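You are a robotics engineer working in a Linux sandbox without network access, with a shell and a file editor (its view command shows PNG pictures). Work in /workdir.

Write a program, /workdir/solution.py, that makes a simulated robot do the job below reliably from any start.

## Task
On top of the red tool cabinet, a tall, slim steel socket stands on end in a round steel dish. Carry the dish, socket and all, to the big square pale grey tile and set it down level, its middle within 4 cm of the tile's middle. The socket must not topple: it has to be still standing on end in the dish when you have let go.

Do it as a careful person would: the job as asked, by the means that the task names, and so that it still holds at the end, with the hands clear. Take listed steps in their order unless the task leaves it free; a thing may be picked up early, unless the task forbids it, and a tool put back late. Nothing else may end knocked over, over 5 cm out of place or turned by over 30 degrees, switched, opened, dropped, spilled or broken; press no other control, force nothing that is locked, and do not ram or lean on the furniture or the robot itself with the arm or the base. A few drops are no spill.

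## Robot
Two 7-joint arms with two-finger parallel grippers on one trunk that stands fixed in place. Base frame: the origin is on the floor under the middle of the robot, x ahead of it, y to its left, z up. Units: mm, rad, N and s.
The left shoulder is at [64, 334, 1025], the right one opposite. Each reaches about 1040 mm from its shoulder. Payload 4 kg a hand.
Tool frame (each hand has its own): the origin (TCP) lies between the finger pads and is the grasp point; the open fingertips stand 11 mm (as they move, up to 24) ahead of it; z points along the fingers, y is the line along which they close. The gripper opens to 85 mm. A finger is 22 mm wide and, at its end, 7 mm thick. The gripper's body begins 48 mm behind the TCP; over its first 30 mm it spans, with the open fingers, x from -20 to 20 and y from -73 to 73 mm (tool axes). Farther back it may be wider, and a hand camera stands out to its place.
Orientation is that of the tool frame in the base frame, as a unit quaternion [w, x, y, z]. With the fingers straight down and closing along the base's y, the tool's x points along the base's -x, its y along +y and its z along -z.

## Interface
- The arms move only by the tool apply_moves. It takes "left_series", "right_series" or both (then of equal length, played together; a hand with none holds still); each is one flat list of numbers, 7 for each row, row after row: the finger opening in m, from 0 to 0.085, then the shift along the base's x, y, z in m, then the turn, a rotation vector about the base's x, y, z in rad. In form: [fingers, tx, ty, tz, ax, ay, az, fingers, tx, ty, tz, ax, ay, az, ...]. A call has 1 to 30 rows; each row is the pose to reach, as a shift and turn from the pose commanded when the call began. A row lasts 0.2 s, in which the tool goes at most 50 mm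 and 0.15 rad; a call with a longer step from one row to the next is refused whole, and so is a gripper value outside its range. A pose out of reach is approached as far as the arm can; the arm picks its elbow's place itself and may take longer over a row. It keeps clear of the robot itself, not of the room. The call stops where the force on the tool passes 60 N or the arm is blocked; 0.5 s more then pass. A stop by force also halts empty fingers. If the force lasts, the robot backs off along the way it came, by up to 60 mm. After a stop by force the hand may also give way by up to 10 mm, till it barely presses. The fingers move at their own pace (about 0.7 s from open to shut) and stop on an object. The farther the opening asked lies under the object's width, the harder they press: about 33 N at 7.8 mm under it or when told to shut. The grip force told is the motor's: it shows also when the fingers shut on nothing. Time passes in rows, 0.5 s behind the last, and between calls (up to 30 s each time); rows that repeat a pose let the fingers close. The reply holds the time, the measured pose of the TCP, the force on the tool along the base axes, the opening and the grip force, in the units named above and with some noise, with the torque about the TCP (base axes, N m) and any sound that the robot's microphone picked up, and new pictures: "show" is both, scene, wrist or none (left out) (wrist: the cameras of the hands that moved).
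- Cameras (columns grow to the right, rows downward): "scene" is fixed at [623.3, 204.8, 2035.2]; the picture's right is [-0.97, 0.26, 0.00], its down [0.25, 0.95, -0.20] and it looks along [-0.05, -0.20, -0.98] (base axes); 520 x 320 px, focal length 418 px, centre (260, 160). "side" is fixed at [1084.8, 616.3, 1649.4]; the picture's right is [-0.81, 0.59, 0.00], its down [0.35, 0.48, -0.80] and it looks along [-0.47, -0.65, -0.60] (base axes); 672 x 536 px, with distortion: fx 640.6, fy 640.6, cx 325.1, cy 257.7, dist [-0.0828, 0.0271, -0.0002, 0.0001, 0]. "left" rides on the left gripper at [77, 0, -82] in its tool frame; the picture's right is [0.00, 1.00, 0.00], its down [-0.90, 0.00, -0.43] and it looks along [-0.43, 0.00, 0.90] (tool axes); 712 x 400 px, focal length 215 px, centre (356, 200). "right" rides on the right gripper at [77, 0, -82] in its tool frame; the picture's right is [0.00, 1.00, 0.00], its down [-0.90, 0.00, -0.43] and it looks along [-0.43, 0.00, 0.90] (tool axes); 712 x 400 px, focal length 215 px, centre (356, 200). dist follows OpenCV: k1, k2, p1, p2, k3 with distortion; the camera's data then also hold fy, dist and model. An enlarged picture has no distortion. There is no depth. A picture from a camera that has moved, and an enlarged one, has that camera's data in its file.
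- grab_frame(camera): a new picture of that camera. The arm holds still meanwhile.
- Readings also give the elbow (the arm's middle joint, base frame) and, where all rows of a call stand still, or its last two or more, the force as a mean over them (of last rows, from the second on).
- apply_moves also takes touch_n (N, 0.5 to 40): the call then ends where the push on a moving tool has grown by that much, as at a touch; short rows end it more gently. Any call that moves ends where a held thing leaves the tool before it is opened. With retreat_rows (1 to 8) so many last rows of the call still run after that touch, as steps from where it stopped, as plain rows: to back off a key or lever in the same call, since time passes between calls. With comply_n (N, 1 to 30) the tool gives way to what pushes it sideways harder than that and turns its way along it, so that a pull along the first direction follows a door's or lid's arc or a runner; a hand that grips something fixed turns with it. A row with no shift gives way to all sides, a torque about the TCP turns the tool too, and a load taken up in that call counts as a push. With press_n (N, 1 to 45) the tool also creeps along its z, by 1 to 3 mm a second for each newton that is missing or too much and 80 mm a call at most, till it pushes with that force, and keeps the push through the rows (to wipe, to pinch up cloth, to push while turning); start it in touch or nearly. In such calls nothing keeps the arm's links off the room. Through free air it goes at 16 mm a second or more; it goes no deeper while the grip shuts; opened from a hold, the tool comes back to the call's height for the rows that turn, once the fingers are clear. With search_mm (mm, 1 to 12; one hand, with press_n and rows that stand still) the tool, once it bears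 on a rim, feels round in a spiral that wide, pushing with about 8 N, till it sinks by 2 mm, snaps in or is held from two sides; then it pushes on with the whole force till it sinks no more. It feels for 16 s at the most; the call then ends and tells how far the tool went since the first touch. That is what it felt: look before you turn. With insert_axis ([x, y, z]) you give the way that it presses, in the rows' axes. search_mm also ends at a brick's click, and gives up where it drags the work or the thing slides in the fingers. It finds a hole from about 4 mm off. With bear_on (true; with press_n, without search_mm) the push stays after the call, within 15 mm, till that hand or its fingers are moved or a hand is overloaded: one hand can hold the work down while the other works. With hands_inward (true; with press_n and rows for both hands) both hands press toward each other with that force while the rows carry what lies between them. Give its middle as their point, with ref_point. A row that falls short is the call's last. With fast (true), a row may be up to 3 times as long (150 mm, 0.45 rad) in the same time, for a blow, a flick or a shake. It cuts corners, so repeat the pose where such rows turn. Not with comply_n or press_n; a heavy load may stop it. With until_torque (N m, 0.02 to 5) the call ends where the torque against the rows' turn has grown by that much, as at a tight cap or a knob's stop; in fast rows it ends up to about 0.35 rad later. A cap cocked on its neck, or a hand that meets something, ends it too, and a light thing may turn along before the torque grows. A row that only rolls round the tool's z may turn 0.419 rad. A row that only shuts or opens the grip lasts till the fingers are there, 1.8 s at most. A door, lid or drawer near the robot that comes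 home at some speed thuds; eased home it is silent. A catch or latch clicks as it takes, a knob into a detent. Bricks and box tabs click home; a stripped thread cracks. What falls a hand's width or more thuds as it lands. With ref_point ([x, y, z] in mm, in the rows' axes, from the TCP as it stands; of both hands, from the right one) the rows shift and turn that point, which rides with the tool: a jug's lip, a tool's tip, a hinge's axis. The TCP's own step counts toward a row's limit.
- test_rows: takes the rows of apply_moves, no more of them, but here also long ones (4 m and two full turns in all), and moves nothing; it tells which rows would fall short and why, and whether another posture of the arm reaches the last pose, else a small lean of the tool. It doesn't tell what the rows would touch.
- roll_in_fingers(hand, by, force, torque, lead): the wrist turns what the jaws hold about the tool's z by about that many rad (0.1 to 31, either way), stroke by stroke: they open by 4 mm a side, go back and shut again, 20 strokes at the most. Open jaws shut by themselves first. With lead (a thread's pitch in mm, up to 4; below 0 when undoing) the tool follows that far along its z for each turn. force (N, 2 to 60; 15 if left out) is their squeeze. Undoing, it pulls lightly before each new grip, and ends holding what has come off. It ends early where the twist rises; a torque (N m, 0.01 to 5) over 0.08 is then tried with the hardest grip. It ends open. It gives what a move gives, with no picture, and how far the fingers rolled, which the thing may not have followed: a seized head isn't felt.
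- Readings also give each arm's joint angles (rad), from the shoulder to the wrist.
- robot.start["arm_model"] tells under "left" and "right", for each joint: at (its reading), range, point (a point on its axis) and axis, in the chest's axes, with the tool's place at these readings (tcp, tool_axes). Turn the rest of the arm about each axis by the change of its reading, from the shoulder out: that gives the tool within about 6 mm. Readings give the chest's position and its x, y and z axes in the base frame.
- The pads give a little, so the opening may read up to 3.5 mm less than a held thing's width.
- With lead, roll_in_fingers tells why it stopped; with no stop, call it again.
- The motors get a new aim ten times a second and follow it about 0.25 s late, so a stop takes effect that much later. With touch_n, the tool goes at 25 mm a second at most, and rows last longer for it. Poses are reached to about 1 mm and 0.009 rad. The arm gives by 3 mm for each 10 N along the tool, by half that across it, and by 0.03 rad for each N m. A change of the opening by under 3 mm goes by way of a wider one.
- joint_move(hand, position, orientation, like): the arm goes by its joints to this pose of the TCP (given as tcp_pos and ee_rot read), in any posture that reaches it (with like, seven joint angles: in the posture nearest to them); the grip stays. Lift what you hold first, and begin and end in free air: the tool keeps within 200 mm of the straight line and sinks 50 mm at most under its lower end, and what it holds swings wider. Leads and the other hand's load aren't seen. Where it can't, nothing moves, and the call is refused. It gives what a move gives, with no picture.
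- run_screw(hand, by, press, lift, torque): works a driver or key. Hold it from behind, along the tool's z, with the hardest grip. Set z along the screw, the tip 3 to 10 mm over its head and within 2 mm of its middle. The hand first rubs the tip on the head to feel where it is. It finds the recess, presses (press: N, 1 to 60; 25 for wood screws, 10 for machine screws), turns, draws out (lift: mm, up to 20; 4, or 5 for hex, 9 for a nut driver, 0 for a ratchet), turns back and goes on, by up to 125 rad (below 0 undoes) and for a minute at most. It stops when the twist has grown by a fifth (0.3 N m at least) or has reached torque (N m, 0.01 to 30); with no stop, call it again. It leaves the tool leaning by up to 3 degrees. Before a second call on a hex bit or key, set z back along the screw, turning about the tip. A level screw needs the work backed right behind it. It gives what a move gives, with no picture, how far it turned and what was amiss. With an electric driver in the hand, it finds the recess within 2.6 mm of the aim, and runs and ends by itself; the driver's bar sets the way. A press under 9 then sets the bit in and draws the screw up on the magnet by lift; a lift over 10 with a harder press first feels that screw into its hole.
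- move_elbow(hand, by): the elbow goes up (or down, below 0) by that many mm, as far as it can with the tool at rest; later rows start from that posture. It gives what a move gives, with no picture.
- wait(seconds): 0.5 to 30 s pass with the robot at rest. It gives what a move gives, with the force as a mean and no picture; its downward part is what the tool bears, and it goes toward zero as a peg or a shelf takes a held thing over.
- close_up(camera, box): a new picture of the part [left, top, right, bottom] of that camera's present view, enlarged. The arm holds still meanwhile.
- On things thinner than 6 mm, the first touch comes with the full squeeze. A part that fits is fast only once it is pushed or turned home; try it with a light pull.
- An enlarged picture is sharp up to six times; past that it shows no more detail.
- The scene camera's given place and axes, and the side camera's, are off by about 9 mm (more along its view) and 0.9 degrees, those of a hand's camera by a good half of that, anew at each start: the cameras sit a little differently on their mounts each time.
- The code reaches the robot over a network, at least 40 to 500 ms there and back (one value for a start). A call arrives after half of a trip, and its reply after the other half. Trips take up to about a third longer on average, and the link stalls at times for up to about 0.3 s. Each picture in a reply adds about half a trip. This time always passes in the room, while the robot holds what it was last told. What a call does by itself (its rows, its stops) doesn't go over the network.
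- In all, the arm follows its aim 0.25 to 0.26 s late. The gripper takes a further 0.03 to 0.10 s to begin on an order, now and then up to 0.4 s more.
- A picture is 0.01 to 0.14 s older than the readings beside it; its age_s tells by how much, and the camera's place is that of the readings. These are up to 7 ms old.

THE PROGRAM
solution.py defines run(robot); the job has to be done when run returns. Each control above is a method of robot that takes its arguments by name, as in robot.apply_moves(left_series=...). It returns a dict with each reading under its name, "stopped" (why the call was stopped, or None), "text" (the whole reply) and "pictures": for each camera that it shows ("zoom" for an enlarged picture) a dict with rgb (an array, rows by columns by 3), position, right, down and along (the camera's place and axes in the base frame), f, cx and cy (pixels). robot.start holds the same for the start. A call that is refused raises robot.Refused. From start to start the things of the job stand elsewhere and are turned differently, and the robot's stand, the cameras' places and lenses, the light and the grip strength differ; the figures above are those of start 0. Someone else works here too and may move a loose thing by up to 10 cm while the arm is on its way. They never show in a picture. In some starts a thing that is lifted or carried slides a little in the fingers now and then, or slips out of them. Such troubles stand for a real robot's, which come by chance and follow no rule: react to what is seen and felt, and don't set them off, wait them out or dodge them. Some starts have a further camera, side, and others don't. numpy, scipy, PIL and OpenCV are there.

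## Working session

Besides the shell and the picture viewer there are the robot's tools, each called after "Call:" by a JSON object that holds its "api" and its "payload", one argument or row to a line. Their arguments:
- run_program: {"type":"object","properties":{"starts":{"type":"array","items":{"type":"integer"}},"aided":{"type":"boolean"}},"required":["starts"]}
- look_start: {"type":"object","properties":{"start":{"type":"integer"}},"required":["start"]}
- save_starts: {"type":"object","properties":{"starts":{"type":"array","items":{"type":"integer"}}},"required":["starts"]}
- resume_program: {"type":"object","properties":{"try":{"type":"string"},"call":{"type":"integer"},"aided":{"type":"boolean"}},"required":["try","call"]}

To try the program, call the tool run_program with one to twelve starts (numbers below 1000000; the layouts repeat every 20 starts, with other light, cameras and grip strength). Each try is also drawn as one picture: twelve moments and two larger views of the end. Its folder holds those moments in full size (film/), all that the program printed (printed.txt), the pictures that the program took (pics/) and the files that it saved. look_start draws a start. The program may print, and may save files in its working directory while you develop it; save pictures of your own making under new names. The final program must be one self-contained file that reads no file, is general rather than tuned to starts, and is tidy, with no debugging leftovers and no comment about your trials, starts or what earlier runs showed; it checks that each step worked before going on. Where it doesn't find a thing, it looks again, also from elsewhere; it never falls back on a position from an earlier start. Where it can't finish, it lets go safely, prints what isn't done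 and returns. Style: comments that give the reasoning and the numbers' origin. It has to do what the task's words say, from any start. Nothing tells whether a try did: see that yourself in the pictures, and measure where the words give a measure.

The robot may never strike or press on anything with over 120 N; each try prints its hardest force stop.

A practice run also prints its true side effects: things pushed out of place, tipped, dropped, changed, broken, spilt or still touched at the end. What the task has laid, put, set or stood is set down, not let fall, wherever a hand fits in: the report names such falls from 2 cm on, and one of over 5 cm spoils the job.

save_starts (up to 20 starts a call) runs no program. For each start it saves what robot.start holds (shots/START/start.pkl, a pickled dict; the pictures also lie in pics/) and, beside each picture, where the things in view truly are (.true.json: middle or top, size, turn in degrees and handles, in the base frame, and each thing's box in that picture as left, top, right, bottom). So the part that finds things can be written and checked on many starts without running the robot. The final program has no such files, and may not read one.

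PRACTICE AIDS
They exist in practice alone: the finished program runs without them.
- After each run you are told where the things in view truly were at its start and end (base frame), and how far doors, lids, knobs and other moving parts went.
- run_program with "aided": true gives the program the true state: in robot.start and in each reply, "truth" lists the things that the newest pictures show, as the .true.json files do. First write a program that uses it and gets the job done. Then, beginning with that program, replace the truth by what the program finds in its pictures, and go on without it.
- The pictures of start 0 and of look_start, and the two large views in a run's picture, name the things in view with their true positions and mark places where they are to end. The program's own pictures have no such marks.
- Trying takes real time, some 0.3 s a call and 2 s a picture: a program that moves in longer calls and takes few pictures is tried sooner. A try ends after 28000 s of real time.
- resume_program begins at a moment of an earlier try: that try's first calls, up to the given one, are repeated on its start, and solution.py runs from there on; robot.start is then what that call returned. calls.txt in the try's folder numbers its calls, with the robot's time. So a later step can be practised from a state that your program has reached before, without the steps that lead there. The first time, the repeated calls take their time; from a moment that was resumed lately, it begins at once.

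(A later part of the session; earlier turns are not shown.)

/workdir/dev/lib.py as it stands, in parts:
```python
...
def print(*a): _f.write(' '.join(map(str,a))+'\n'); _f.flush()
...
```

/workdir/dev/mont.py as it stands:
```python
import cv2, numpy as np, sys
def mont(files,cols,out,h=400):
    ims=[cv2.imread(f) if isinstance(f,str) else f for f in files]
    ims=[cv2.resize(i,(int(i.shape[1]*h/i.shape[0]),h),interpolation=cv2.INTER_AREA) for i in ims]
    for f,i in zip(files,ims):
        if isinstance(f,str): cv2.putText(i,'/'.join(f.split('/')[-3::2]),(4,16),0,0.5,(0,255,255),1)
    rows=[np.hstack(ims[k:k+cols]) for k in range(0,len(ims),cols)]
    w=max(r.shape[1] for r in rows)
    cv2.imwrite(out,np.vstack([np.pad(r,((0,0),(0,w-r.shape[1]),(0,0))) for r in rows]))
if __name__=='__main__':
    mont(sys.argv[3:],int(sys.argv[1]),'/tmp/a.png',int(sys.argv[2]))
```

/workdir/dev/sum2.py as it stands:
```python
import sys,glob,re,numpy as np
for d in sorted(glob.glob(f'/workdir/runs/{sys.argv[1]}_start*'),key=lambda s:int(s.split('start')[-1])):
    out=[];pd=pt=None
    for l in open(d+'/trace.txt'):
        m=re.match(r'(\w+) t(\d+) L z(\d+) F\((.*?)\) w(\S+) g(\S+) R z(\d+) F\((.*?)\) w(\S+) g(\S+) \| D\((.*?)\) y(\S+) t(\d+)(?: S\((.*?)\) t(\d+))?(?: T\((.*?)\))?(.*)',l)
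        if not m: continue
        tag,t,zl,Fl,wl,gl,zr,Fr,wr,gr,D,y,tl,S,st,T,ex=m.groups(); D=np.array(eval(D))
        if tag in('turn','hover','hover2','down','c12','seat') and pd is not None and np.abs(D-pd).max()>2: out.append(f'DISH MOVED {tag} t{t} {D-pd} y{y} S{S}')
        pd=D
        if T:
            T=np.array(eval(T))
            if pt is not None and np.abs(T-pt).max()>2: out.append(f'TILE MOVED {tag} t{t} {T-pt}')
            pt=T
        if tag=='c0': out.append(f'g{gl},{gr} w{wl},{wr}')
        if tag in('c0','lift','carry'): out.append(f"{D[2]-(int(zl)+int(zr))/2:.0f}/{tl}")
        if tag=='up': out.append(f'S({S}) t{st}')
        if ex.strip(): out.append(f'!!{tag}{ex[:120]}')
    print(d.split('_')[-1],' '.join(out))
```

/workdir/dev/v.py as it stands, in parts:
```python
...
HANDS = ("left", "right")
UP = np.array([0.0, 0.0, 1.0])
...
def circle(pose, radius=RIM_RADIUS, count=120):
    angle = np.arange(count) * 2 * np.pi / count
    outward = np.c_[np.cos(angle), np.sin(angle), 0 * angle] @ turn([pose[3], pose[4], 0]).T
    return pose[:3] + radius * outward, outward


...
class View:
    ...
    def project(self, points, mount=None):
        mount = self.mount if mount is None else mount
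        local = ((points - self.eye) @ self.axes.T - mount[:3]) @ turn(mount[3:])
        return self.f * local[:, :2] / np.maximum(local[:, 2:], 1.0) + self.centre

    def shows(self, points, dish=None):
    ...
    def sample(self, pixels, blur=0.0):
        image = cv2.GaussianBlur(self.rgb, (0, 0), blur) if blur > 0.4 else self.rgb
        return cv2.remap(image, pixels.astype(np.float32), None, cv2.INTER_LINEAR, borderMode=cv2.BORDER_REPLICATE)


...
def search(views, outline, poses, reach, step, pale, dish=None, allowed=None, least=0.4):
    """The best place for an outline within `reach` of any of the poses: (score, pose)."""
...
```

Call:
{"api": "run_program", "payload": {
  "starts": [30,31,32,33,34,35,36,37,38,39,40,42],
  "aided": true
}}

```text
start 30: the program ran to its end; ended at 68 s after 27 calls; force stops 0; side effects: deep socket tipped; deep socket was pushed out of place; picture: runs/010_start30/film.png
truly, at the start (base frame, mm): steel parts dish middle [684.0, 180.0, 981.0], turned -90.0 degrees; glazed floor tile middle [705.0, -142.0, 964.0], turned 39.0 degrees; vice jaw middle [390.0, 690.0, 1010.0], slid to 0.0 (shut 0.0, open 80.0); vice screw bar middle [315.0, 690.0, 986.0], turned to 0.0 degrees (shut 0.0, open 200.0); top tool cabinet drawer middle [594.0, -50.0, 852.0], slid to 0.0 (shut 0.0, open 375.0)
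truly, at the end (base frame, mm): steel parts dish middle [721.0, -139.0, 990.0], turned -78.0 degrees; glazed floor tile middle [705.0, -144.0, 964.0], turned 39.0 degrees; deep socket middle [720.0, -178.0, 997.0], turned 88.0 degrees; top tool cabinet drawer middle [594.0, -50.0, 852.0], slid to 0.0 (shut 0.0, open 375.0); wood offcut middle [900.0, 150.0, 970.0], turned -90.0 degrees
truly, parts that move: vice jaw slides from 0 (shut) to 80 (open) mm: 0 at the start, 0 to 0 on the way, 0 at the end; vice screw bar turns from 0 (shut) to 200 (open) degrees: 0 at the start, 0 to 0 on the way, 0 at the end; top tool cabinet drawer slides from 0 (shut) to 375 (open) mm: 0 at the start, 0 to 0 on the way, 0 at the end; second tool cabinet drawer slides from 0 (shut) to 375 (open) mm: 0 at the start, 0 to 0 on the way, 0 at the end

start 31: the program ran to its end; ended at 87 s after 33 calls; force stops 0; side effects: none; picture: runs/010_start31/film.png
truly, at the start (base frame, mm): steel parts dish middle [630.0, 176.0, 981.0], turned -90.0 degrees; glazed floor tile middle [734.0, -214.0, 964.0], turned 104.0 degrees; vice jaw middle [390.0, 640.0, 1010.0], slid to 0.0 (shut 0.0, open 80.0); vice screw bar middle [315.0, 640.0, 986.0], turned to 0.0 degrees (shut 0.0, open 200.0)
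truly, at the end (base frame, mm): steel parts dish middle [734.0, -214.0, 990.0], turned -90.0 degrees; glazed floor tile middle [734.0, -214.0, 964.0], turned 104.0 degrees; deep socket middle [734.0, -214.0, 1020.0], turned -90.0 degrees; top tool cabinet drawer middle [594.0, -100.0, 852.0], slid to 0.0 (shut 0.0, open 375.0); wood offcut middle [850.0, 146.0, 970.0], turned -90.0 degrees; second tool cabinet drawer middle [594.0, -100.0, 726.0], slid to 0.0 (shut 0.0, open 375.0)
truly, parts that move: vice jaw slides from 0 (shut) to 80 (open) mm: 0 at the start, 0 to 0 on the way, 0 at the end; vice screw bar turns from 0 (shut) to 200 (open) degrees: 0 at the start, 0 to 0 on the way, 0 at the end; top tool cabinet drawer slides from 0 (shut) to 375 (open) mm: 0 at the start, 0 to 0 on the way, 0 at the end; second tool cabinet drawer slides from 0 (shut) to 375 (open) mm: 0 at the start, 0 to 0 on the way, 0 at the end

start 32: the program ran to its end; ended at 82 s after 33 calls; force stops 0; side effects: none; picture: runs/010_start32/film.png
truly, at the start (base frame, mm): steel parts dish middle [630.0, 221.0, 981.0], turned -90.0 degrees; glazed floor tile middle [728.0, -111.0, 964.0], turned 76.0 degrees; vice jaw middle [390.0, 690.0, 1010.0], slid to 0.0 (shut 0.0, open 80.0); vice screw bar middle [315.0, 690.0, 986.0], turned to 0.0 degrees (shut 0.0, open 200.0)
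truly, at the end (base frame, mm): steel parts dish middle [728.0, -110.0, 990.0], turned -91.0 degrees; glazed floor tile middle [728.0, -111.0, 964.0], turned 76.0 degrees; deep socket middle [728.0, -111.0, 1020.0], turned -91.0 degrees; top tool cabinet drawer middle [594.0, -50.0, 852.0], slid to 0.0 (shut 0.0, open 375.0); wood offcut middle [850.0, 191.0, 970.0], turned -90.0 degrees; second tool cabinet drawer middle [594.0, -50.0, 726.0], slid to 0.0 (shut 0.0, open 375.0)
truly, parts that move: vice jaw slides from 0 (shut) to 80 (open) mm: 0 at the start, 0 to 0 on the way, 0 at the end; vice screw bar turns from 0 (shut) to 200 (open) degrees: 0 at the start, 0 to 0 on the way, 0 at the end; top tool cabinet drawer slides from 0 (shut) to 375 (open) mm: 0 at the start, 0 to 0 on the way, 0 at the end; second tool cabinet drawer slides from 0 (shut) to 375 (open) mm: 0 at the start, 0 to 0 on the way, 0 at the end; third tool cabinet drawer slides from 0 (shut) to 375 (open) mm: 0 at the start, 0 to 0 on the way, 0 at the end

start 33: the program ran to its end; ended at 61 s after 27 calls; force stops 0; side effects: none; picture: runs/010_start33/film.png
truly, at the start (base frame, mm): steel parts dish middle [630.0, 217.0, 981.0], turned -90.0 degrees; glazed floor tile middle [688.0, -99.0, 964.0], turned 12.0 degrees; vice jaw middle [390.0, 690.0, 1010.0], slid to 0.0 (shut 0.0, open 80.0); vice screw bar middle [315.0, 690.0, 986.0], turned to 0.0 degrees (shut 0.0, open 200.0); top tool cabinet drawer middle [594.0, -50.0, 852.0], slid to 0.0 (shut 0.0, open 375.0)
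truly, at the end (base frame, mm): steel parts dish middle [686.0, -103.0, 990.0], turned -84.0 degrees; glazed floor tile middle [688.0, -99.0, 964.0], turned 12.0 degrees; deep socket middle [686.0, -103.0, 1020.0], turned -84.0 degrees; top tool cabinet drawer middle [594.0, -50.0, 852.0], slid to 0.0 (shut 0.0, open 375.0); wood offcut middle [850.0, 187.0, 970.0], turned -90.0 degrees
truly, parts that move: vice jaw slides from 0 (shut) to 80 (open) mm: 0 at the start, 0 to 0 on the way, 0 at the end; vice screw bar turns from 0 (shut) to 200 (open) degrees: 0 at the start, 0 to 0 on the way, 0 at the end; top tool cabinet drawer slides from 0 (shut) to 375 (open) mm: 0 at the start, 0 to 0 on the way, 0 at the end; second tool cabinet drawer slides from 0 (shut) to 375 (open) mm: 0 at the start, 0 to 0 on the way, 0 at the end

start 34: the program ran to its end; ended at 82 s after 33 calls; force stops 0; side effects: none; picture: runs/010_start34/film.png
truly, at the start (base frame, mm): steel parts dish middle [580.0, 199.0, 981.0], turned -90.0 degrees; glazed floor tile middle [663.0, -98.0, 964.0], turned -154.0 degrees; deep socket middle [580.0, 199.0, 1011.0], turned -90.0 degrees; top tool cabinet drawer middle [544.0, -50.0, 852.0], slid to 0.0 (shut 0.0, open 375.0)
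truly, at the end (base frame, mm): steel parts dish middle [664.0, -98.0, 990.0], turned -91.0 degrees; glazed floor tile middle [663.0, -98.0, 964.0], turned -154.0 degrees; deep socket middle [665.0, -98.0, 1020.0], turned -91.0 degrees; top tool cabinet drawer middle [544.0, -50.0, 852.0], slid to 0.0 (shut 0.0, open 375.0); wood offcut middle [800.0, 169.0, 970.0], turned -90.0 degrees
truly, parts that move: top tool cabinet drawer slides from 0 (shut) to 375 (open) mm: 0 at the start, 0 to 0 on the way, 0 at the end; vice jaw slides from 0 (shut) to 80 (open) mm: 0 at the start, 0 to 0 on the way, 0 at the end; second tool cabinet drawer slides from 0 (shut) to 375 (open) mm: 0 at the start, 0 to 0 on the way, 0 at the end; vice screw bar turns from 0 (shut) to 200 (open) degrees: 0 at the start, 0 to 0 on the way, 0 at the end

start 35: the program ran to its end; ended at 79 s after 34 calls; force stops 0; side effects: none; picture: runs/010_start35/film.png
truly, at the start (base frame, mm): steel parts dish middle [680.0, 177.0, 981.0], turned -90.0 degrees; glazed floor tile middle [715.0, -170.0, 964.0], turned 107.0 degrees; vice screw bar middle [365.0, 640.0, 986.0], turned to 0.0 degrees (shut 0.0, open 200.0); vice jaw middle [440.0, 640.0, 1010.0], slid to 0.0 (shut 0.0, open 80.0)
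truly, at the end (base frame, mm): steel parts dish middle [716.0, -171.0, 990.0], turned -90.0 degrees; glazed floor tile middle [715.0, -170.0, 964.0], turned 107.0 degrees; deep socket middle [716.0, -171.0, 1020.0], turned -90.0 degrees; top tool cabinet drawer middle [644.0, -100.0, 852.0], slid to 0.0 (shut 0.0, open 375.0); wood offcut middle [900.0, 147.0, 970.0], turned -90.0 degrees
truly, parts that move: vice screw bar turns from 0 (shut) to 200 (open) degrees: 0 at the start, 0 to 0 on the way, 0 at the end; vice jaw slides from 0 (shut) to 80 (open) mm: 0 at the start, 0 to 0 on the way, 0 at the end; top tool cabinet drawer slides from 0 (shut) to 375 (open) mm: 0 at the start, 0 to 0 on the way, 0 at the end; second tool cabinet drawer slides from 0 (shut) to 375 (open) mm: 0 at the start, 0 to 0 on the way, 0 at the end

start 36: the program ran to its end; ended at 77 s after 34 calls; force stops 0; side effects: none; picture: runs/010_start36/film.png
truly, at the start (base frame, mm): steel parts dish middle [580.0, 213.0, 981.0], turned -90.0 degrees; glazed floor tile middle [607.0, -62.0, 964.0], turned -82.0 degrees; deep socket middle [580.0, 213.0, 1011.0], turned -90.0 degrees; top tool cabinet drawer middle [544.0, -50.0, 852.0], slid to 0.0 (shut 0.0, open 375.0)
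truly, at the end (base frame, mm): steel parts dish middle [605.0, -62.0, 990.0], turned -88.0 degrees; glazed floor tile middle [607.0, -62.0, 964.0], turned -82.0 degrees; deep socket middle [605.0, -63.0, 1020.0], turned -88.0 degrees; top tool cabinet drawer middle [544.0, -50.0, 852.0], slid to 0.0 (shut 0.0, open 375.0); wood offcut middle [800.0, 183.0, 970.0], turned -90.0 degrees; second tool cabinet drawer middle [544.0, -50.0, 726.0], slid to 0.0 (shut 0.0, open 375.0)
truly, parts that move: top tool cabinet drawer slides from 0 (shut) to 375 (open) mm: 0 at the start, 0 to 0 on the way, 0 at the end; vice jaw slides from 0 (shut) to 80 (open) mm: 0 at the start, 0 to 0 on the way, 0 at the end; second tool cabinet drawer slides from 0 (shut) to 375 (open) mm: 0 at the start, 0 to 0 on the way, 0 at the end

start 37: the program ran to its end; ended at 85 s after 34 calls; force stops 0; side effects: none; picture: runs/010_start37/film.png
truly, at the start (base frame, mm): steel parts dish middle [580.0, 209.0, 981.0], turned -90.0 degrees; glazed floor tile middle [599.0, -54.0, 964.0], turned -84.0 degrees; deep socket middle [580.0, 209.0, 1011.0], turned -90.0 degrees; top tool cabinet drawer middle [544.0, -50.0, 852.0], slid to 0.0 (shut 0.0, open 375.0)
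truly, at the end (base frame, mm): steel parts dish middle [598.0, -53.0, 990.0], turned -91.0 degrees; glazed floor tile middle [599.0, -54.0, 964.0], turned -84.0 degrees; deep socket middle [598.0, -54.0, 1020.0], turned -91.0 degrees; top tool cabinet drawer middle [544.0, -50.0, 852.0], slid to 0.0 (shut 0.0, open 375.0); wood offcut middle [800.0, 179.0, 970.0], turned -90.0 degrees
truly, parts that move: top tool cabinet drawer slides from 0 (shut) to 375 (open) mm: 0 at the start, 0 to 0 on the way, 0 at the end; vice jaw slides from 0 (shut) to 80 (open) mm: 0 at the start, 0 to 0 on the way, 0 at the end; second tool cabinet drawer slides from 0 (shut) to 375 (open) mm: 0 at the start, 0 to 0 on the way, 0 at the end

start 38: the program ran to its end; ended at 76 s after 27 calls; force stops 0; side effects: none; picture: runs/010_start38/film.png
truly, at the start (base frame, mm): steel parts dish middle [660.0, 130.0, 981.0], turned -90.0 degrees; glazed floor tile middle [694.0, -222.0, 964.0], turned -163.0 degrees; vice jaw middle [390.0, 640.0, 1010.0], slid to 0.0 (shut 0.0, open 80.0); vice screw bar middle [315.0, 640.0, 986.0], turned to 0.0 degrees (shut 0.0, open 200.0); top tool cabinet drawer middle [594.0, -100.0, 852.0], slid to 0.0 (shut 0.0, open 375.0)
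truly, at the end (base frame, mm): steel parts dish middle [696.0, -221.0, 990.0], turned -91.0 degrees; glazed floor tile middle [694.0, -222.0, 964.0], turned -163.0 degrees; deep socket middle [697.0, -221.0, 1020.0], turned -90.0 degrees; top tool cabinet drawer middle [594.0, -100.0, 852.0], slid to 0.0 (shut 0.0, open 375.0); second tool cabinet drawer middle [594.0, -100.0, 726.0], slid to 0.0 (shut 0.0, open 375.0); wood offcut middle [880.0, 100.0, 970.0], turned -90.0 degrees
truly, parts that move: vice jaw slides from 0 (shut) to 80 (open) mm: 0 at the start, 0 to 0 on the way, 0 at the end; vice screw bar turns from 0 (shut) to 200 (open) degrees: 0 at the start, 0 to 0 on the way, 0 at the end; top tool cabinet drawer slides from 0 (shut) to 375 (open) mm: 0 at the start, 0 to 0 on the way, 0 at the end; second tool cabinet drawer slides from 0 (shut) to 375 (open) mm: 0 at the start, 0 to 0 on the way, 0 at the end; third tool cabinet drawer slides from 0 (shut) to 375 (open) mm: 0 at the start, 0 to 0 on the way, 0 at the end

start 39: the program ran to its end; ended at 66 s after 29 calls; force stops 0; side effects: none; picture: runs/010_start39/film.png
truly, at the start (base frame, mm): steel parts dish middle [680.0, 130.0, 981.0], turned -90.0 degrees; glazed floor tile middle [664.0, -188.0, 964.0], turned 11.0 degrees; vice jaw middle [390.0, 640.0, 1010.0], slid to 0.0 (shut 0.0, open 80.0); vice screw bar middle [315.0, 640.0, 986.0], turned to 0.0 degrees (shut 0.0, open 200.0); top tool cabinet drawer middle [594.0, -100.0, 852.0], slid to 0.0 (shut 0.0, open 375.0)
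truly, at the end (base frame, mm): steel parts dish middle [664.0, -189.0, 990.0], turned -93.0 degrees; glazed floor tile middle [664.0, -188.0, 964.0], turned 11.0 degrees; deep socket middle [664.0, -188.0, 1020.0], turned -93.0 degrees; top tool cabinet drawer middle [594.0, -100.0, 852.0], slid to 0.0 (shut 0.0, open 375.0); second tool cabinet drawer middle [594.0, -100.0, 726.0], slid to 0.0 (shut 0.0, open 375.0)
truly, parts that move: vice jaw slides from 0 (shut) to 80 (open) mm: 0 at the start, 0 to 0 on the way, 0 at the end; vice screw bar turns from 0 (shut) to 200 (open) degrees: 0 at the start, 0 to 0 on the way, 0 at the end; top tool cabinet drawer slides from 0 (shut) to 375 (open) mm: 0 at the start, 0 to 0 on the way, 0 at the end; second tool cabinet drawer slides from 0 (shut) to 375 (open) mm: 0 at the start, 0 to 0 on the way, 0 at the end; third tool cabinet drawer slides from 0 (shut) to 375 (open) mm: 0 at the start, 0 to 0 on the way, 0 at the end

start 40: the program ran to its end; ended at 81 s after 33 calls; force stops 0; side effects: none; picture: runs/010_start40/film.png
truly, at the start (base frame, mm): steel parts dish middle [707.0, 230.0, 981.0], turned -90.0 degrees; glazed floor tile middle [740.0, -80.0, 964.0], turned 119.0 degrees; vice screw bar middle [365.0, 740.0, 986.0], turned to 0.0 degrees (shut 0.0, open 200.0); vice jaw middle [440.0, 740.0, 1010.0], slid to 0.0 (shut 0.0, open 80.0)
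truly, at the end (base frame, mm): steel parts dish middle [741.0, -79.0, 990.0], turned -90.0 degrees; glazed floor tile middle [740.0, -80.0, 964.0], turned 119.0 degrees; deep socket middle [741.0, -79.0, 1020.0], turned -90.0 degrees; top tool cabinet drawer middle [644.0, 0.0, 852.0], slid to 0.0 (shut 0.0, open 375.0); wood offcut middle [927.0, 200.0, 970.0], turned -90.0 degrees
truly, parts that move: vice screw bar turns from 0 (shut) to 200 (open) degrees: 0 at the start, 0 to 0 on the way, 0 at the end; vice jaw slides from 0 (shut) to 80 (open) mm: 0 at the start, 0 to 0 on the way, 0 at the end; top tool cabinet drawer slides from 0 (shut) to 375 (open) mm: 0 at the start, 0 to 0 on the way, 0 at the end; second tool cabinet drawer slides from 0 (shut) to 375 (open) mm: 0 at the start, 0 to 0 on the way, 0 at the end

start 42: the program ran to its end; ended at 75 s after 34 calls; force stops 0; side effects: none; picture: runs/010_start42/film.png
truly, at the start (base frame, mm): steel parts dish middle [536.0, 130.0, 981.0], turned -90.0 degrees; glazed floor tile middle [653.0, -197.0, 964.0], turned 34.0 degrees; deep socket middle [536.0, 130.0, 1011.0], turned -90.0 degrees; top tool cabinet drawer middle [544.0, -100.0, 852.0], slid to 0.0 (shut 0.0, open 375.0)
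truly, at the end (base frame, mm): steel parts dish middle [659.0, -199.0, 990.0], turned -92.0 degrees; glazed floor tile middle [653.0, -197.0, 964.0], turned 34.0 degrees; deep socket middle [659.0, -199.0, 1020.0], turned -92.0 degrees; top tool cabinet drawer middle [544.0, -100.0, 852.0], slid to 0.0 (shut 0.0, open 375.0); wood offcut middle [756.0, 100.0, 970.0], turned -90.0 degrees; second tool cabinet drawer middle [544.0, -100.0, 726.0], slid to 0.0 (shut 0.0, open 375.0)
truly, parts that move: top tool cabinet drawer slides from 0 (shut) to 375 (open) mm: 0 at the start, 0 to 0 on the way, 0 at the end; vice jaw slides from 0 (shut) to 80 (open) mm: 0 at the start, 0 to 0 on the way, 0 at the end; second tool cabinet drawer slides from 0 (shut) to 375 (open) mm: 0 at the start, 0 to 0 on the way, 0 at the end; third tool cabinet drawer slides from 0 (shut) to 375 (open) mm: 0 at the start, 0 to 0 on the way, 0 at the end
```

```bash
cd /workdir; python dev/sum2.py 010 | cut -c1-330; cut -c1-260 runs/010_start30/trace.txt | tail -20; python - <<'E'
import pickle,sys
sys.path.insert(0,'dev')
from mont import mont
L=pickle.load(open('runs/010_start30/log.pkl','rb'))
R=[r for r in L[1:] if r.get('pictures')]
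ims=[]
for r in R[9:]:
    ims+=[r['pictures'][h]['rgb'][:,:,::-1].copy() for h in ('left','right')]
mont(ims,4,'/tmp/a.png',280)
E
```

```text
start30 g5,6 w6.8,6.7 -24/0 -36/6 !!lift ['stopped in row 14 (right hand): the held thing left the tool; the commanded pose is now the measured one'] -38/4 -34/13 -32/13 -32/13 -32/13 S(-1,-39,7) t90
start31 g41,41 w5.8,6.1 -23/0 -22/1 -24/1 -24/1 -23/1 -23/1 -23/1 S(0,0,30) t0
start32 g31,28 w5.7,3.1 -24/0 -23/1 -24/1 -24/2 -24/2 -24/2 -22/2 S(0,-1,30) t0
start33 g25,27 w5.2,6.1 -23/0 -24/2 -37/6 -36/6 -36/6 -37/6 -36/6 S(0,0,30) t0
start34 g43,40 w6.5,4.7 -24/1 -23/1 -23/2 -23/2 -23/2 -23/2 -23/2 S(1,0,30) t0
start35 g29,27 w5.5,3.7 -24/0 -23/2 -24/2 -24/2 -24/2 -23/2 -24/2 S(0,0,30) t0
start36 g34,36 w4.4,5.4 -22/1 !!c0 ['stopped in row 1 (right hand): the held thing left the tool; the commanded pose is now the measured one'] -23/2 -24/2 -23/3 -24/3 -24/2 -24/3 S(0,-1,30) t0
start37 g21,21 w5.6,6.2 -24/0 -24/1 -23/2 -23/3 -24/3 -23/3 -23/3 S(0,-1,30) t0
start38 g38,37 w6.0,5.1 -23/0 -23/1 -26/2 -26/2 -26/2 -26/2 -26/2 S(1,0,30) t0
start39 g20,17 w5.4,3.6 -24/0 -34/2 -33/2 -33/2 -35/2 -35/2 -35/2 S(0,1,30) t0
start40 g2,24 w7.0,6.3 -23/0 -24/1 -24/1 -24/1 -24/1 -24/1 -24/1 S(0,0,30) t0
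start42 g22,19 w5.7,3.2 -23/0 -23/1 -24/1 -25/2 -25/2 -24/1 -24/2 S(0,0,30) t0
hover t23 L z1102 F(-0,0,0) w26.3 g0 R z1102 F(-0,-0,0) w26.5 g0 | D(684,180,981) y-90 t0 S(0,0,30) t0 T(705,-142) 
hover2 t24 L z1054 F(1,-0,-0) w26.3 g0 R z1053 F(-1,0,0) w26.5 g0 | D(684,180,981) y-90 t0 S(0,0,30) t0 T(705,-142) 
down t27 L z1006 F(0,-0,-1) w26.3 g0 R z1007 F(0,0,0) w26.5 g0 | D(684,180,981) y-90 t0 S(0,0,30) t0 T(705,-142) 
c12 t28 L z1007 F(0,0,1) w11.6 g0 R z1007 F(-1,-1,0) w12.4 g0 | D(684,180,981) y-90 t0 S(0,0,30) t0 T(705,-142) 
seat t29 L z1003 F(1,0,0) w11.6 g0 R z1003 F(0,-1,-1) w12.4 g0 | D(684,180,981) y-90 t0 S(0,0,30) t0 T(705,-142) 
c9 t30 L z1003 F(0,-2,0) w9.2 g1 R z1004 F(-0,2,0) w8.9 g1 | D(684,180,981) y-90 t0 S(0,0,30) t0 T(705,-142) 
c6 t31 L z1004 F(1,-4,1) w6.8 g4 R z1005 F(0,3,1) w6.7 g5 | D(684,180,981) y-91 t0 S(0,0,30) t0 T(705,-142) 
c0 t37 L z1004 F(-1,-3,1) w6.8 g5 R z1005 F(0,4,2) w6.7 g6 | D(684,180,981) y-91 t0 S(0,0,30) t0 T(705,-142) 
lift t40 L z1027 F(-1,-0,-6) w6.8 g43 R z1034 F(-0,-1,2) w0.0 g22 | D(688,183,995) y-88 t6 S(0,-5,30) t6 T(705,-142) ['stopped in row 14 (right hand): the held thing left the tool; the commanded pose is now the measured one']
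carry t44 L z1029 F(-2,-0,-0) w5.6 g41 R z1034 F(1,-0,1) w0.0 g22 | D(695,116,993) y-86 t4 S(-9,-41,18) t67 T(705,-142) 
carry t47 L z1029 F(0,-1,0) w5.6 g41 R z1036 F(0,1,3) w0.0 g23 | D(705,53,998) y-81 t13 S(-29,-39,13) t75 T(705,-144) 
carry t50 L z1029 F(2,3,-0) w5.6 g42 R z1034 F(-2,-2,2) w0.0 g33 | D(710,-10,999) y-81 t13 S(-29,-39,12) t75 T(705,-144) 
carry t53 L z1029 F(0,5,0) w5.6 g42 R z1034 F(-0,-2,3) w0.0 g33 | D(713,-74,999) y-81 t13 S(-29,-39,12) t75 T(705,-144) 
carry t56 L z1029 F(1,4,-0) w5.6 g41 R z1034 F(-1,-2,2) w0.0 g33 | D(717,-139,999) y-81 t13 S(-29,-40,12) t75 T(705,-144) 
lower t58 L z1029 F(2,4,0) w5.6 g42 R z1034 F(-2,-2,5) w0.0 g33 | D(717,-139,999) y-81 t13 S(-29,-40,12) t75 T(705,-144) 
o9 t61 L z1027 F(-0,1,-0) w10.1 g0 R z1035 F(0,1,-0) w10.3 g0 | D(721,-139,991) y-78 t2 S(-1,-40,6) t90 T(705,-144) 
o12 t62 L z1027 F(-1,2,1) w12.9 g1 R z1035 F(0,-0,0) w12.1 g0 | D(721,-139,990) y-78 t0 S(-1,-39,7) t90 T(705,-144) 
o26 t64 L z1027 F(0,0,-0) w25.4 g0 R z1035 F(-0,-0,0) w26.2 g0 | D(721,-139,990) y-78 t0 S(-1,-39,7) t90 T(705,-144) 
up t66 L z1106 F(0,1,0) w25.4 g0 R z1111 F(-0,0,-1) w26.2 g0 | D(721,-139,990) y-78 t0 S(-1,-39,7) t90 T(705,-144) 
end t68 L z1146 F(-1,-0,1) w85.0 g0 R z1147 F(-0,0,0) w85.4 g0 | D(721,-139,990) y-78 t0 S(-1,-39,7) t90 T(705,-144) 
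```

View /tmp/a.png

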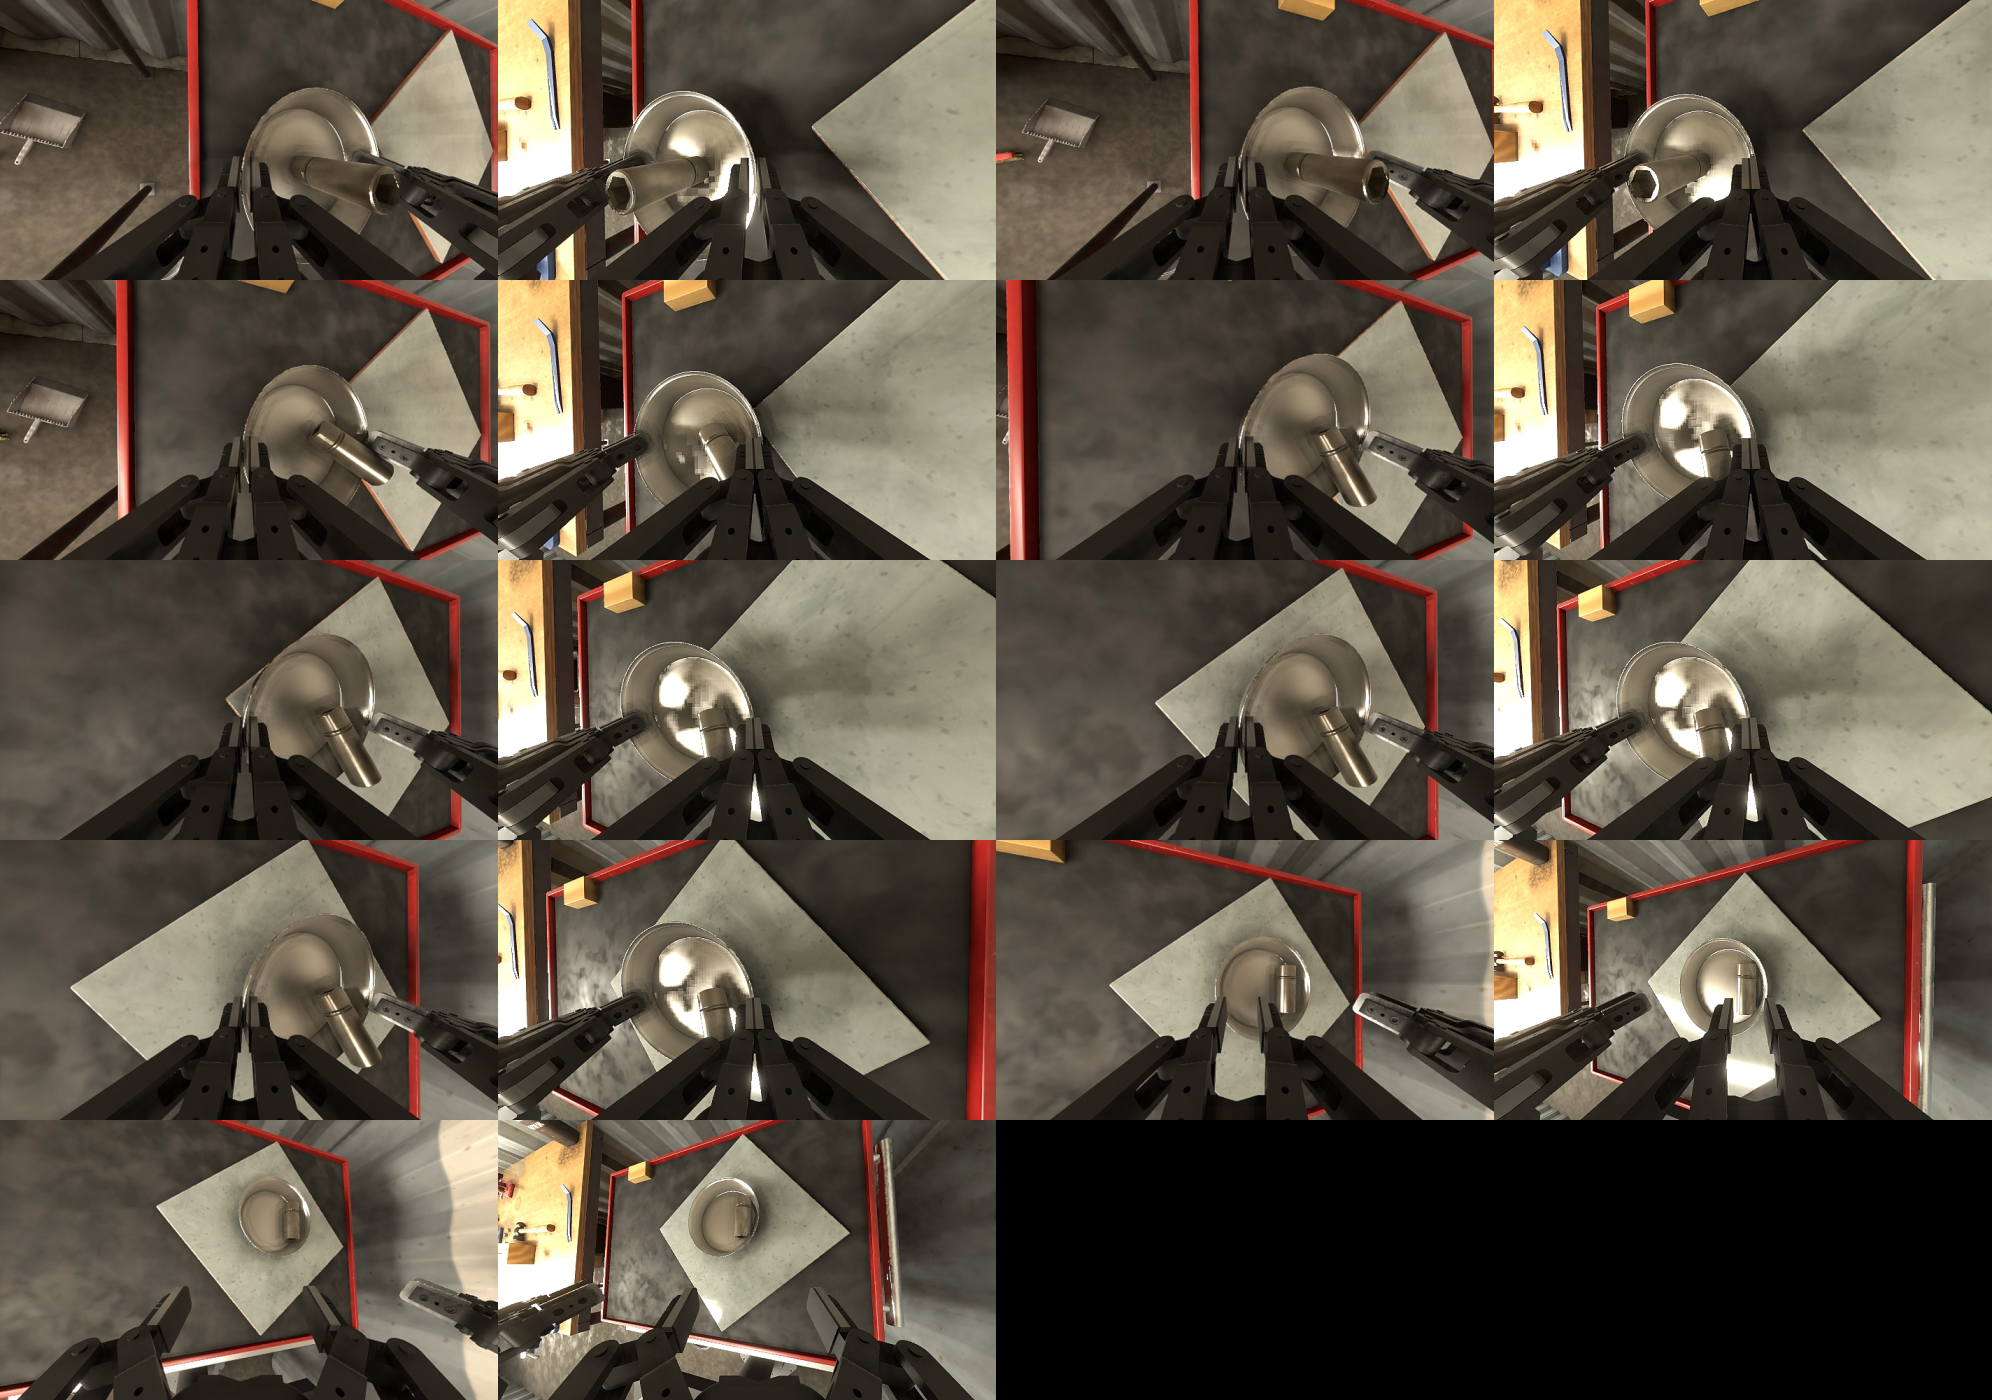

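```bash
cd /workdir; cat >> dev/v.py <<'E'


def find_edges(view, outline, pose, window, pale, dish=None):
    """Where the picture shows the outline: (which points, their pixels, the outward direction there)."""
    points, outward = outline(pose)
    usable = view.shows(points, dish)
    if outline is circle:
        sight = view.eye - points
        usable &= (sight * outward).sum(1) < 0.36 * sight[:, 2]
    pixels = view.project(points)
    along = view.project(points + np.cross(UP, outward)) - pixels
    along /= np.linalg.norm(along, axis=1, keepdims=True) + 1e-9
    across = along[:, ::-1] * (1, -1)
    across *= np.sign((across * (view.project(points + outward) - pixels)).sum(1))[:, None]
    offsets = np.arange(-window - 1, window + 1.01, 0.25)
    lines = pixels[:, None] + offsets[:, None] * across[:, None]
    profile = sum(view.sample(lines + k * along[:, None]) for k in (-2, -1, 0, 1, 2)) / 5
    drop = profile[:, :-6] - profile[:, 6:]
    strength = drop[..., 2] if pale else np.linalg.norm(drop, axis=-1) / np.sqrt(3)
    inner = strength[:, 1:-1]
    peak = (inner >= strength[:, :-2]) & (inner > strength[:, 2:]) & (inner > 5) & (inner > 0.4 * inner.max(1, keepdims=True))
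    outermost = peak.shape[1] - 1 - peak[:, ::-1].argmax(1)
    found = usable & peak.any(1)
    edges = pixels + offsets[4:-4][outermost, None] * across
    return np.flatnonzero(found), edges[found], across[found]


def misfit(view, points, found, mount=None):
    which, edges, across = found
    return ((view.project(points[which], mount) - edges) * across).sum(1)


def refine(views, outline, pose, doubt, pale, dish=None, windows=(5, 3, 2)):
    """Fit a pose to the edges near its outline; `doubt` is how far each of its numbers may be off."""
    start, doubt = np.array(pose, float), np.array(doubt, float)
    change = np.zeros(len(start))
    for window in windows:
        found = [find_edges(view, outline, start + change * doubt, window, pale, dish) for view in views]

        def residuals(change):
            points = outline(start + change * doubt)[0]
            return np.concatenate([misfit(view, points, edges) for view, edges in zip(views, found)] + [change])
        solved = least_squares(residuals, change, loss="cauchy", f_scale=window / 4)
        change = solved.x
    return start + change * doubt, int((np.abs(solved.fun[:-len(start)]) < 1.2).sum())
E
cat > dev/data.py <<'E'
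import sys,pickle,json,time,glob,numpy as np
sys.path.insert(0,'/workdir/dev')
np.set_printoptions(precision=1,suppress=True,linewidth=220)
def load(run,s):
    L=pickle.load(open(f'/workdir/runs/{run}_start{s}/log.pkl','rb'))
    tags=[l.split()[0] for l in open(f'/workdir/runs/{run}_start{s}/trace.txt') if not l.startswith('plan')]
    T={}; out=[]
    for t,r in zip(tags,L):
        T=dict(T); T.update({x['name'].split()[-1]:x for x in r.get('truth',[])})
        if r.get('pictures'): out.append((t,r,T))
    return out
S010=[30,31,32,33,34,35,36,37,38,39,40,42]
def tdish(T): return np.r_[T['dish']['centre'][:2],T['dish']['centre'][2]+21.,0,0]
def ttile(T): return np.r_[T['tile']['centre'][:2],969.,np.radians(T['tile']['yaw'])]
E
cat > dev/t2.py <<'E'
from data import *
from v import *
from mont import mont
s=int(sys.argv[1])
ims=[]
for tag,r,T in load('010',s)[1:10]:
    for h in HANDS:
        V=View(r['pictures'][h],r,h)
        d0=tdish(T); t0=ttile(T)
        sc,d=search([V],circle,[d0+[0,0,dz,0,0] for dz in range(-30,31,6)],40,2,True)
        st,t=search([V],square,[t0+[0,0,dz,0] for dz in range(-20,21,10)],40,3,True,dish=d,least=0.25)
        d,n=refine([V],circle,d,[10,10,10,0,0],True)
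        t,m=refine([V],square,t,[10,10,10,0.05],True,dish=d,windows=(8,4,2))
        print(tag,h,f'{sc:.2f}',n,(d-d0)[:3],f'{st:.2f}',m,(t-t0)[:3])
        im=V.rgb.astype(np.uint8)[:,:,::-1].copy()
        for o,p,dd in ((circle,d,None),(square,t,d)):
            P=o(p)[0]; sh=V.shows(P,dd); w,e,a=find_edges(V,o,p,2,True,dd)
            for q in V.project(P)[~sh]:
                if np.abs(q).max()<2000: cv2.circle(im,tuple(int(round(x)) for x in q),1,(255,0,0),-1)
            for q in e: cv2.circle(im,tuple(int(round(x)) for x in q),1,(0,255,0),-1)
        ims.append(im)
mont(ims,4,'/tmp/a.png',280)
E
cd dev; python t2.py 31
```

```text
ready left 0.85 119 [ 0.  -0.3  2.9] 0.73 117 [-3.   0.3  5.3]
ready right 0.85 76 [ 1.3 -6.4  1.8] 0.96 120 [-0.6 -4.4 -1.8]
sv0 left 0.90 120 [-0.7  0.   3.8] 0.92 40 [-5.9 23.1 16.3]
sv0 right 0.87 120 [ 0.3 -4.5  0.3] 0.97 80 [-3.   0.7  2. ]
sv1 left 0.85 120 [-0.4 -0.6  2.9] 0.65 21 [ -1.9 -23.8 -20.2]
sv1 right 0.93 90 [-2.4 -3.  -1.1] 0.06 0 [ -6.  -6. -20.]
sv2 left 0.80 88 [0.  0.8 2.3] 0.94 63 [-22.1  34.2  16.5]
sv2 right 0.91 120 [ 1.6 -3.5  0.3] 0.97 49 [-14.6   4.8   9.8]
sv3 left 0.85 91 [0.5 0.9 2.3] 0.62 88 [-4.7 13.9  3.9]
sv3 right 0.93 92 [-0.2 -3.1 -1.4] 0.25 7 [ -9.   -9.2 -19.9]
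sv4 left 0.70 77 [-0.3 -0.2  1.7] 0.74 90 [-7.7 13.8  3.5]
sv4 right 0.86 75 [-0.3 -4.4 -0.8] 0.94 59 [-0.5 -0.3 -4.3]
hover left 0.91 57 [-0.4  1.4  3.2] 0.89 80 [-14.5  25.3  14.6]
hover right 0.89 56 [ 0.5 -3.2  0.2] 0.96 37 [-3.6  0.9 -0.9]
hover2 left 0.89 62 [-0.4  1.7  2.4] 0.76 78 [-17.4  31.   13.5]
hover2 right 0.83 60 [ 1.  -3.1 -0.2] 0.70 23 [ 35.6  -3.9 -21.4]
down left 0.83 61 [-1.1  2.2  2.8] 0.80 70 [-3.9  3.3  3.6]
down right 0.88 67 [ 1.3 -2.6 -0.7] 0.18 6 [  9.  -12.1 -19.9]
```

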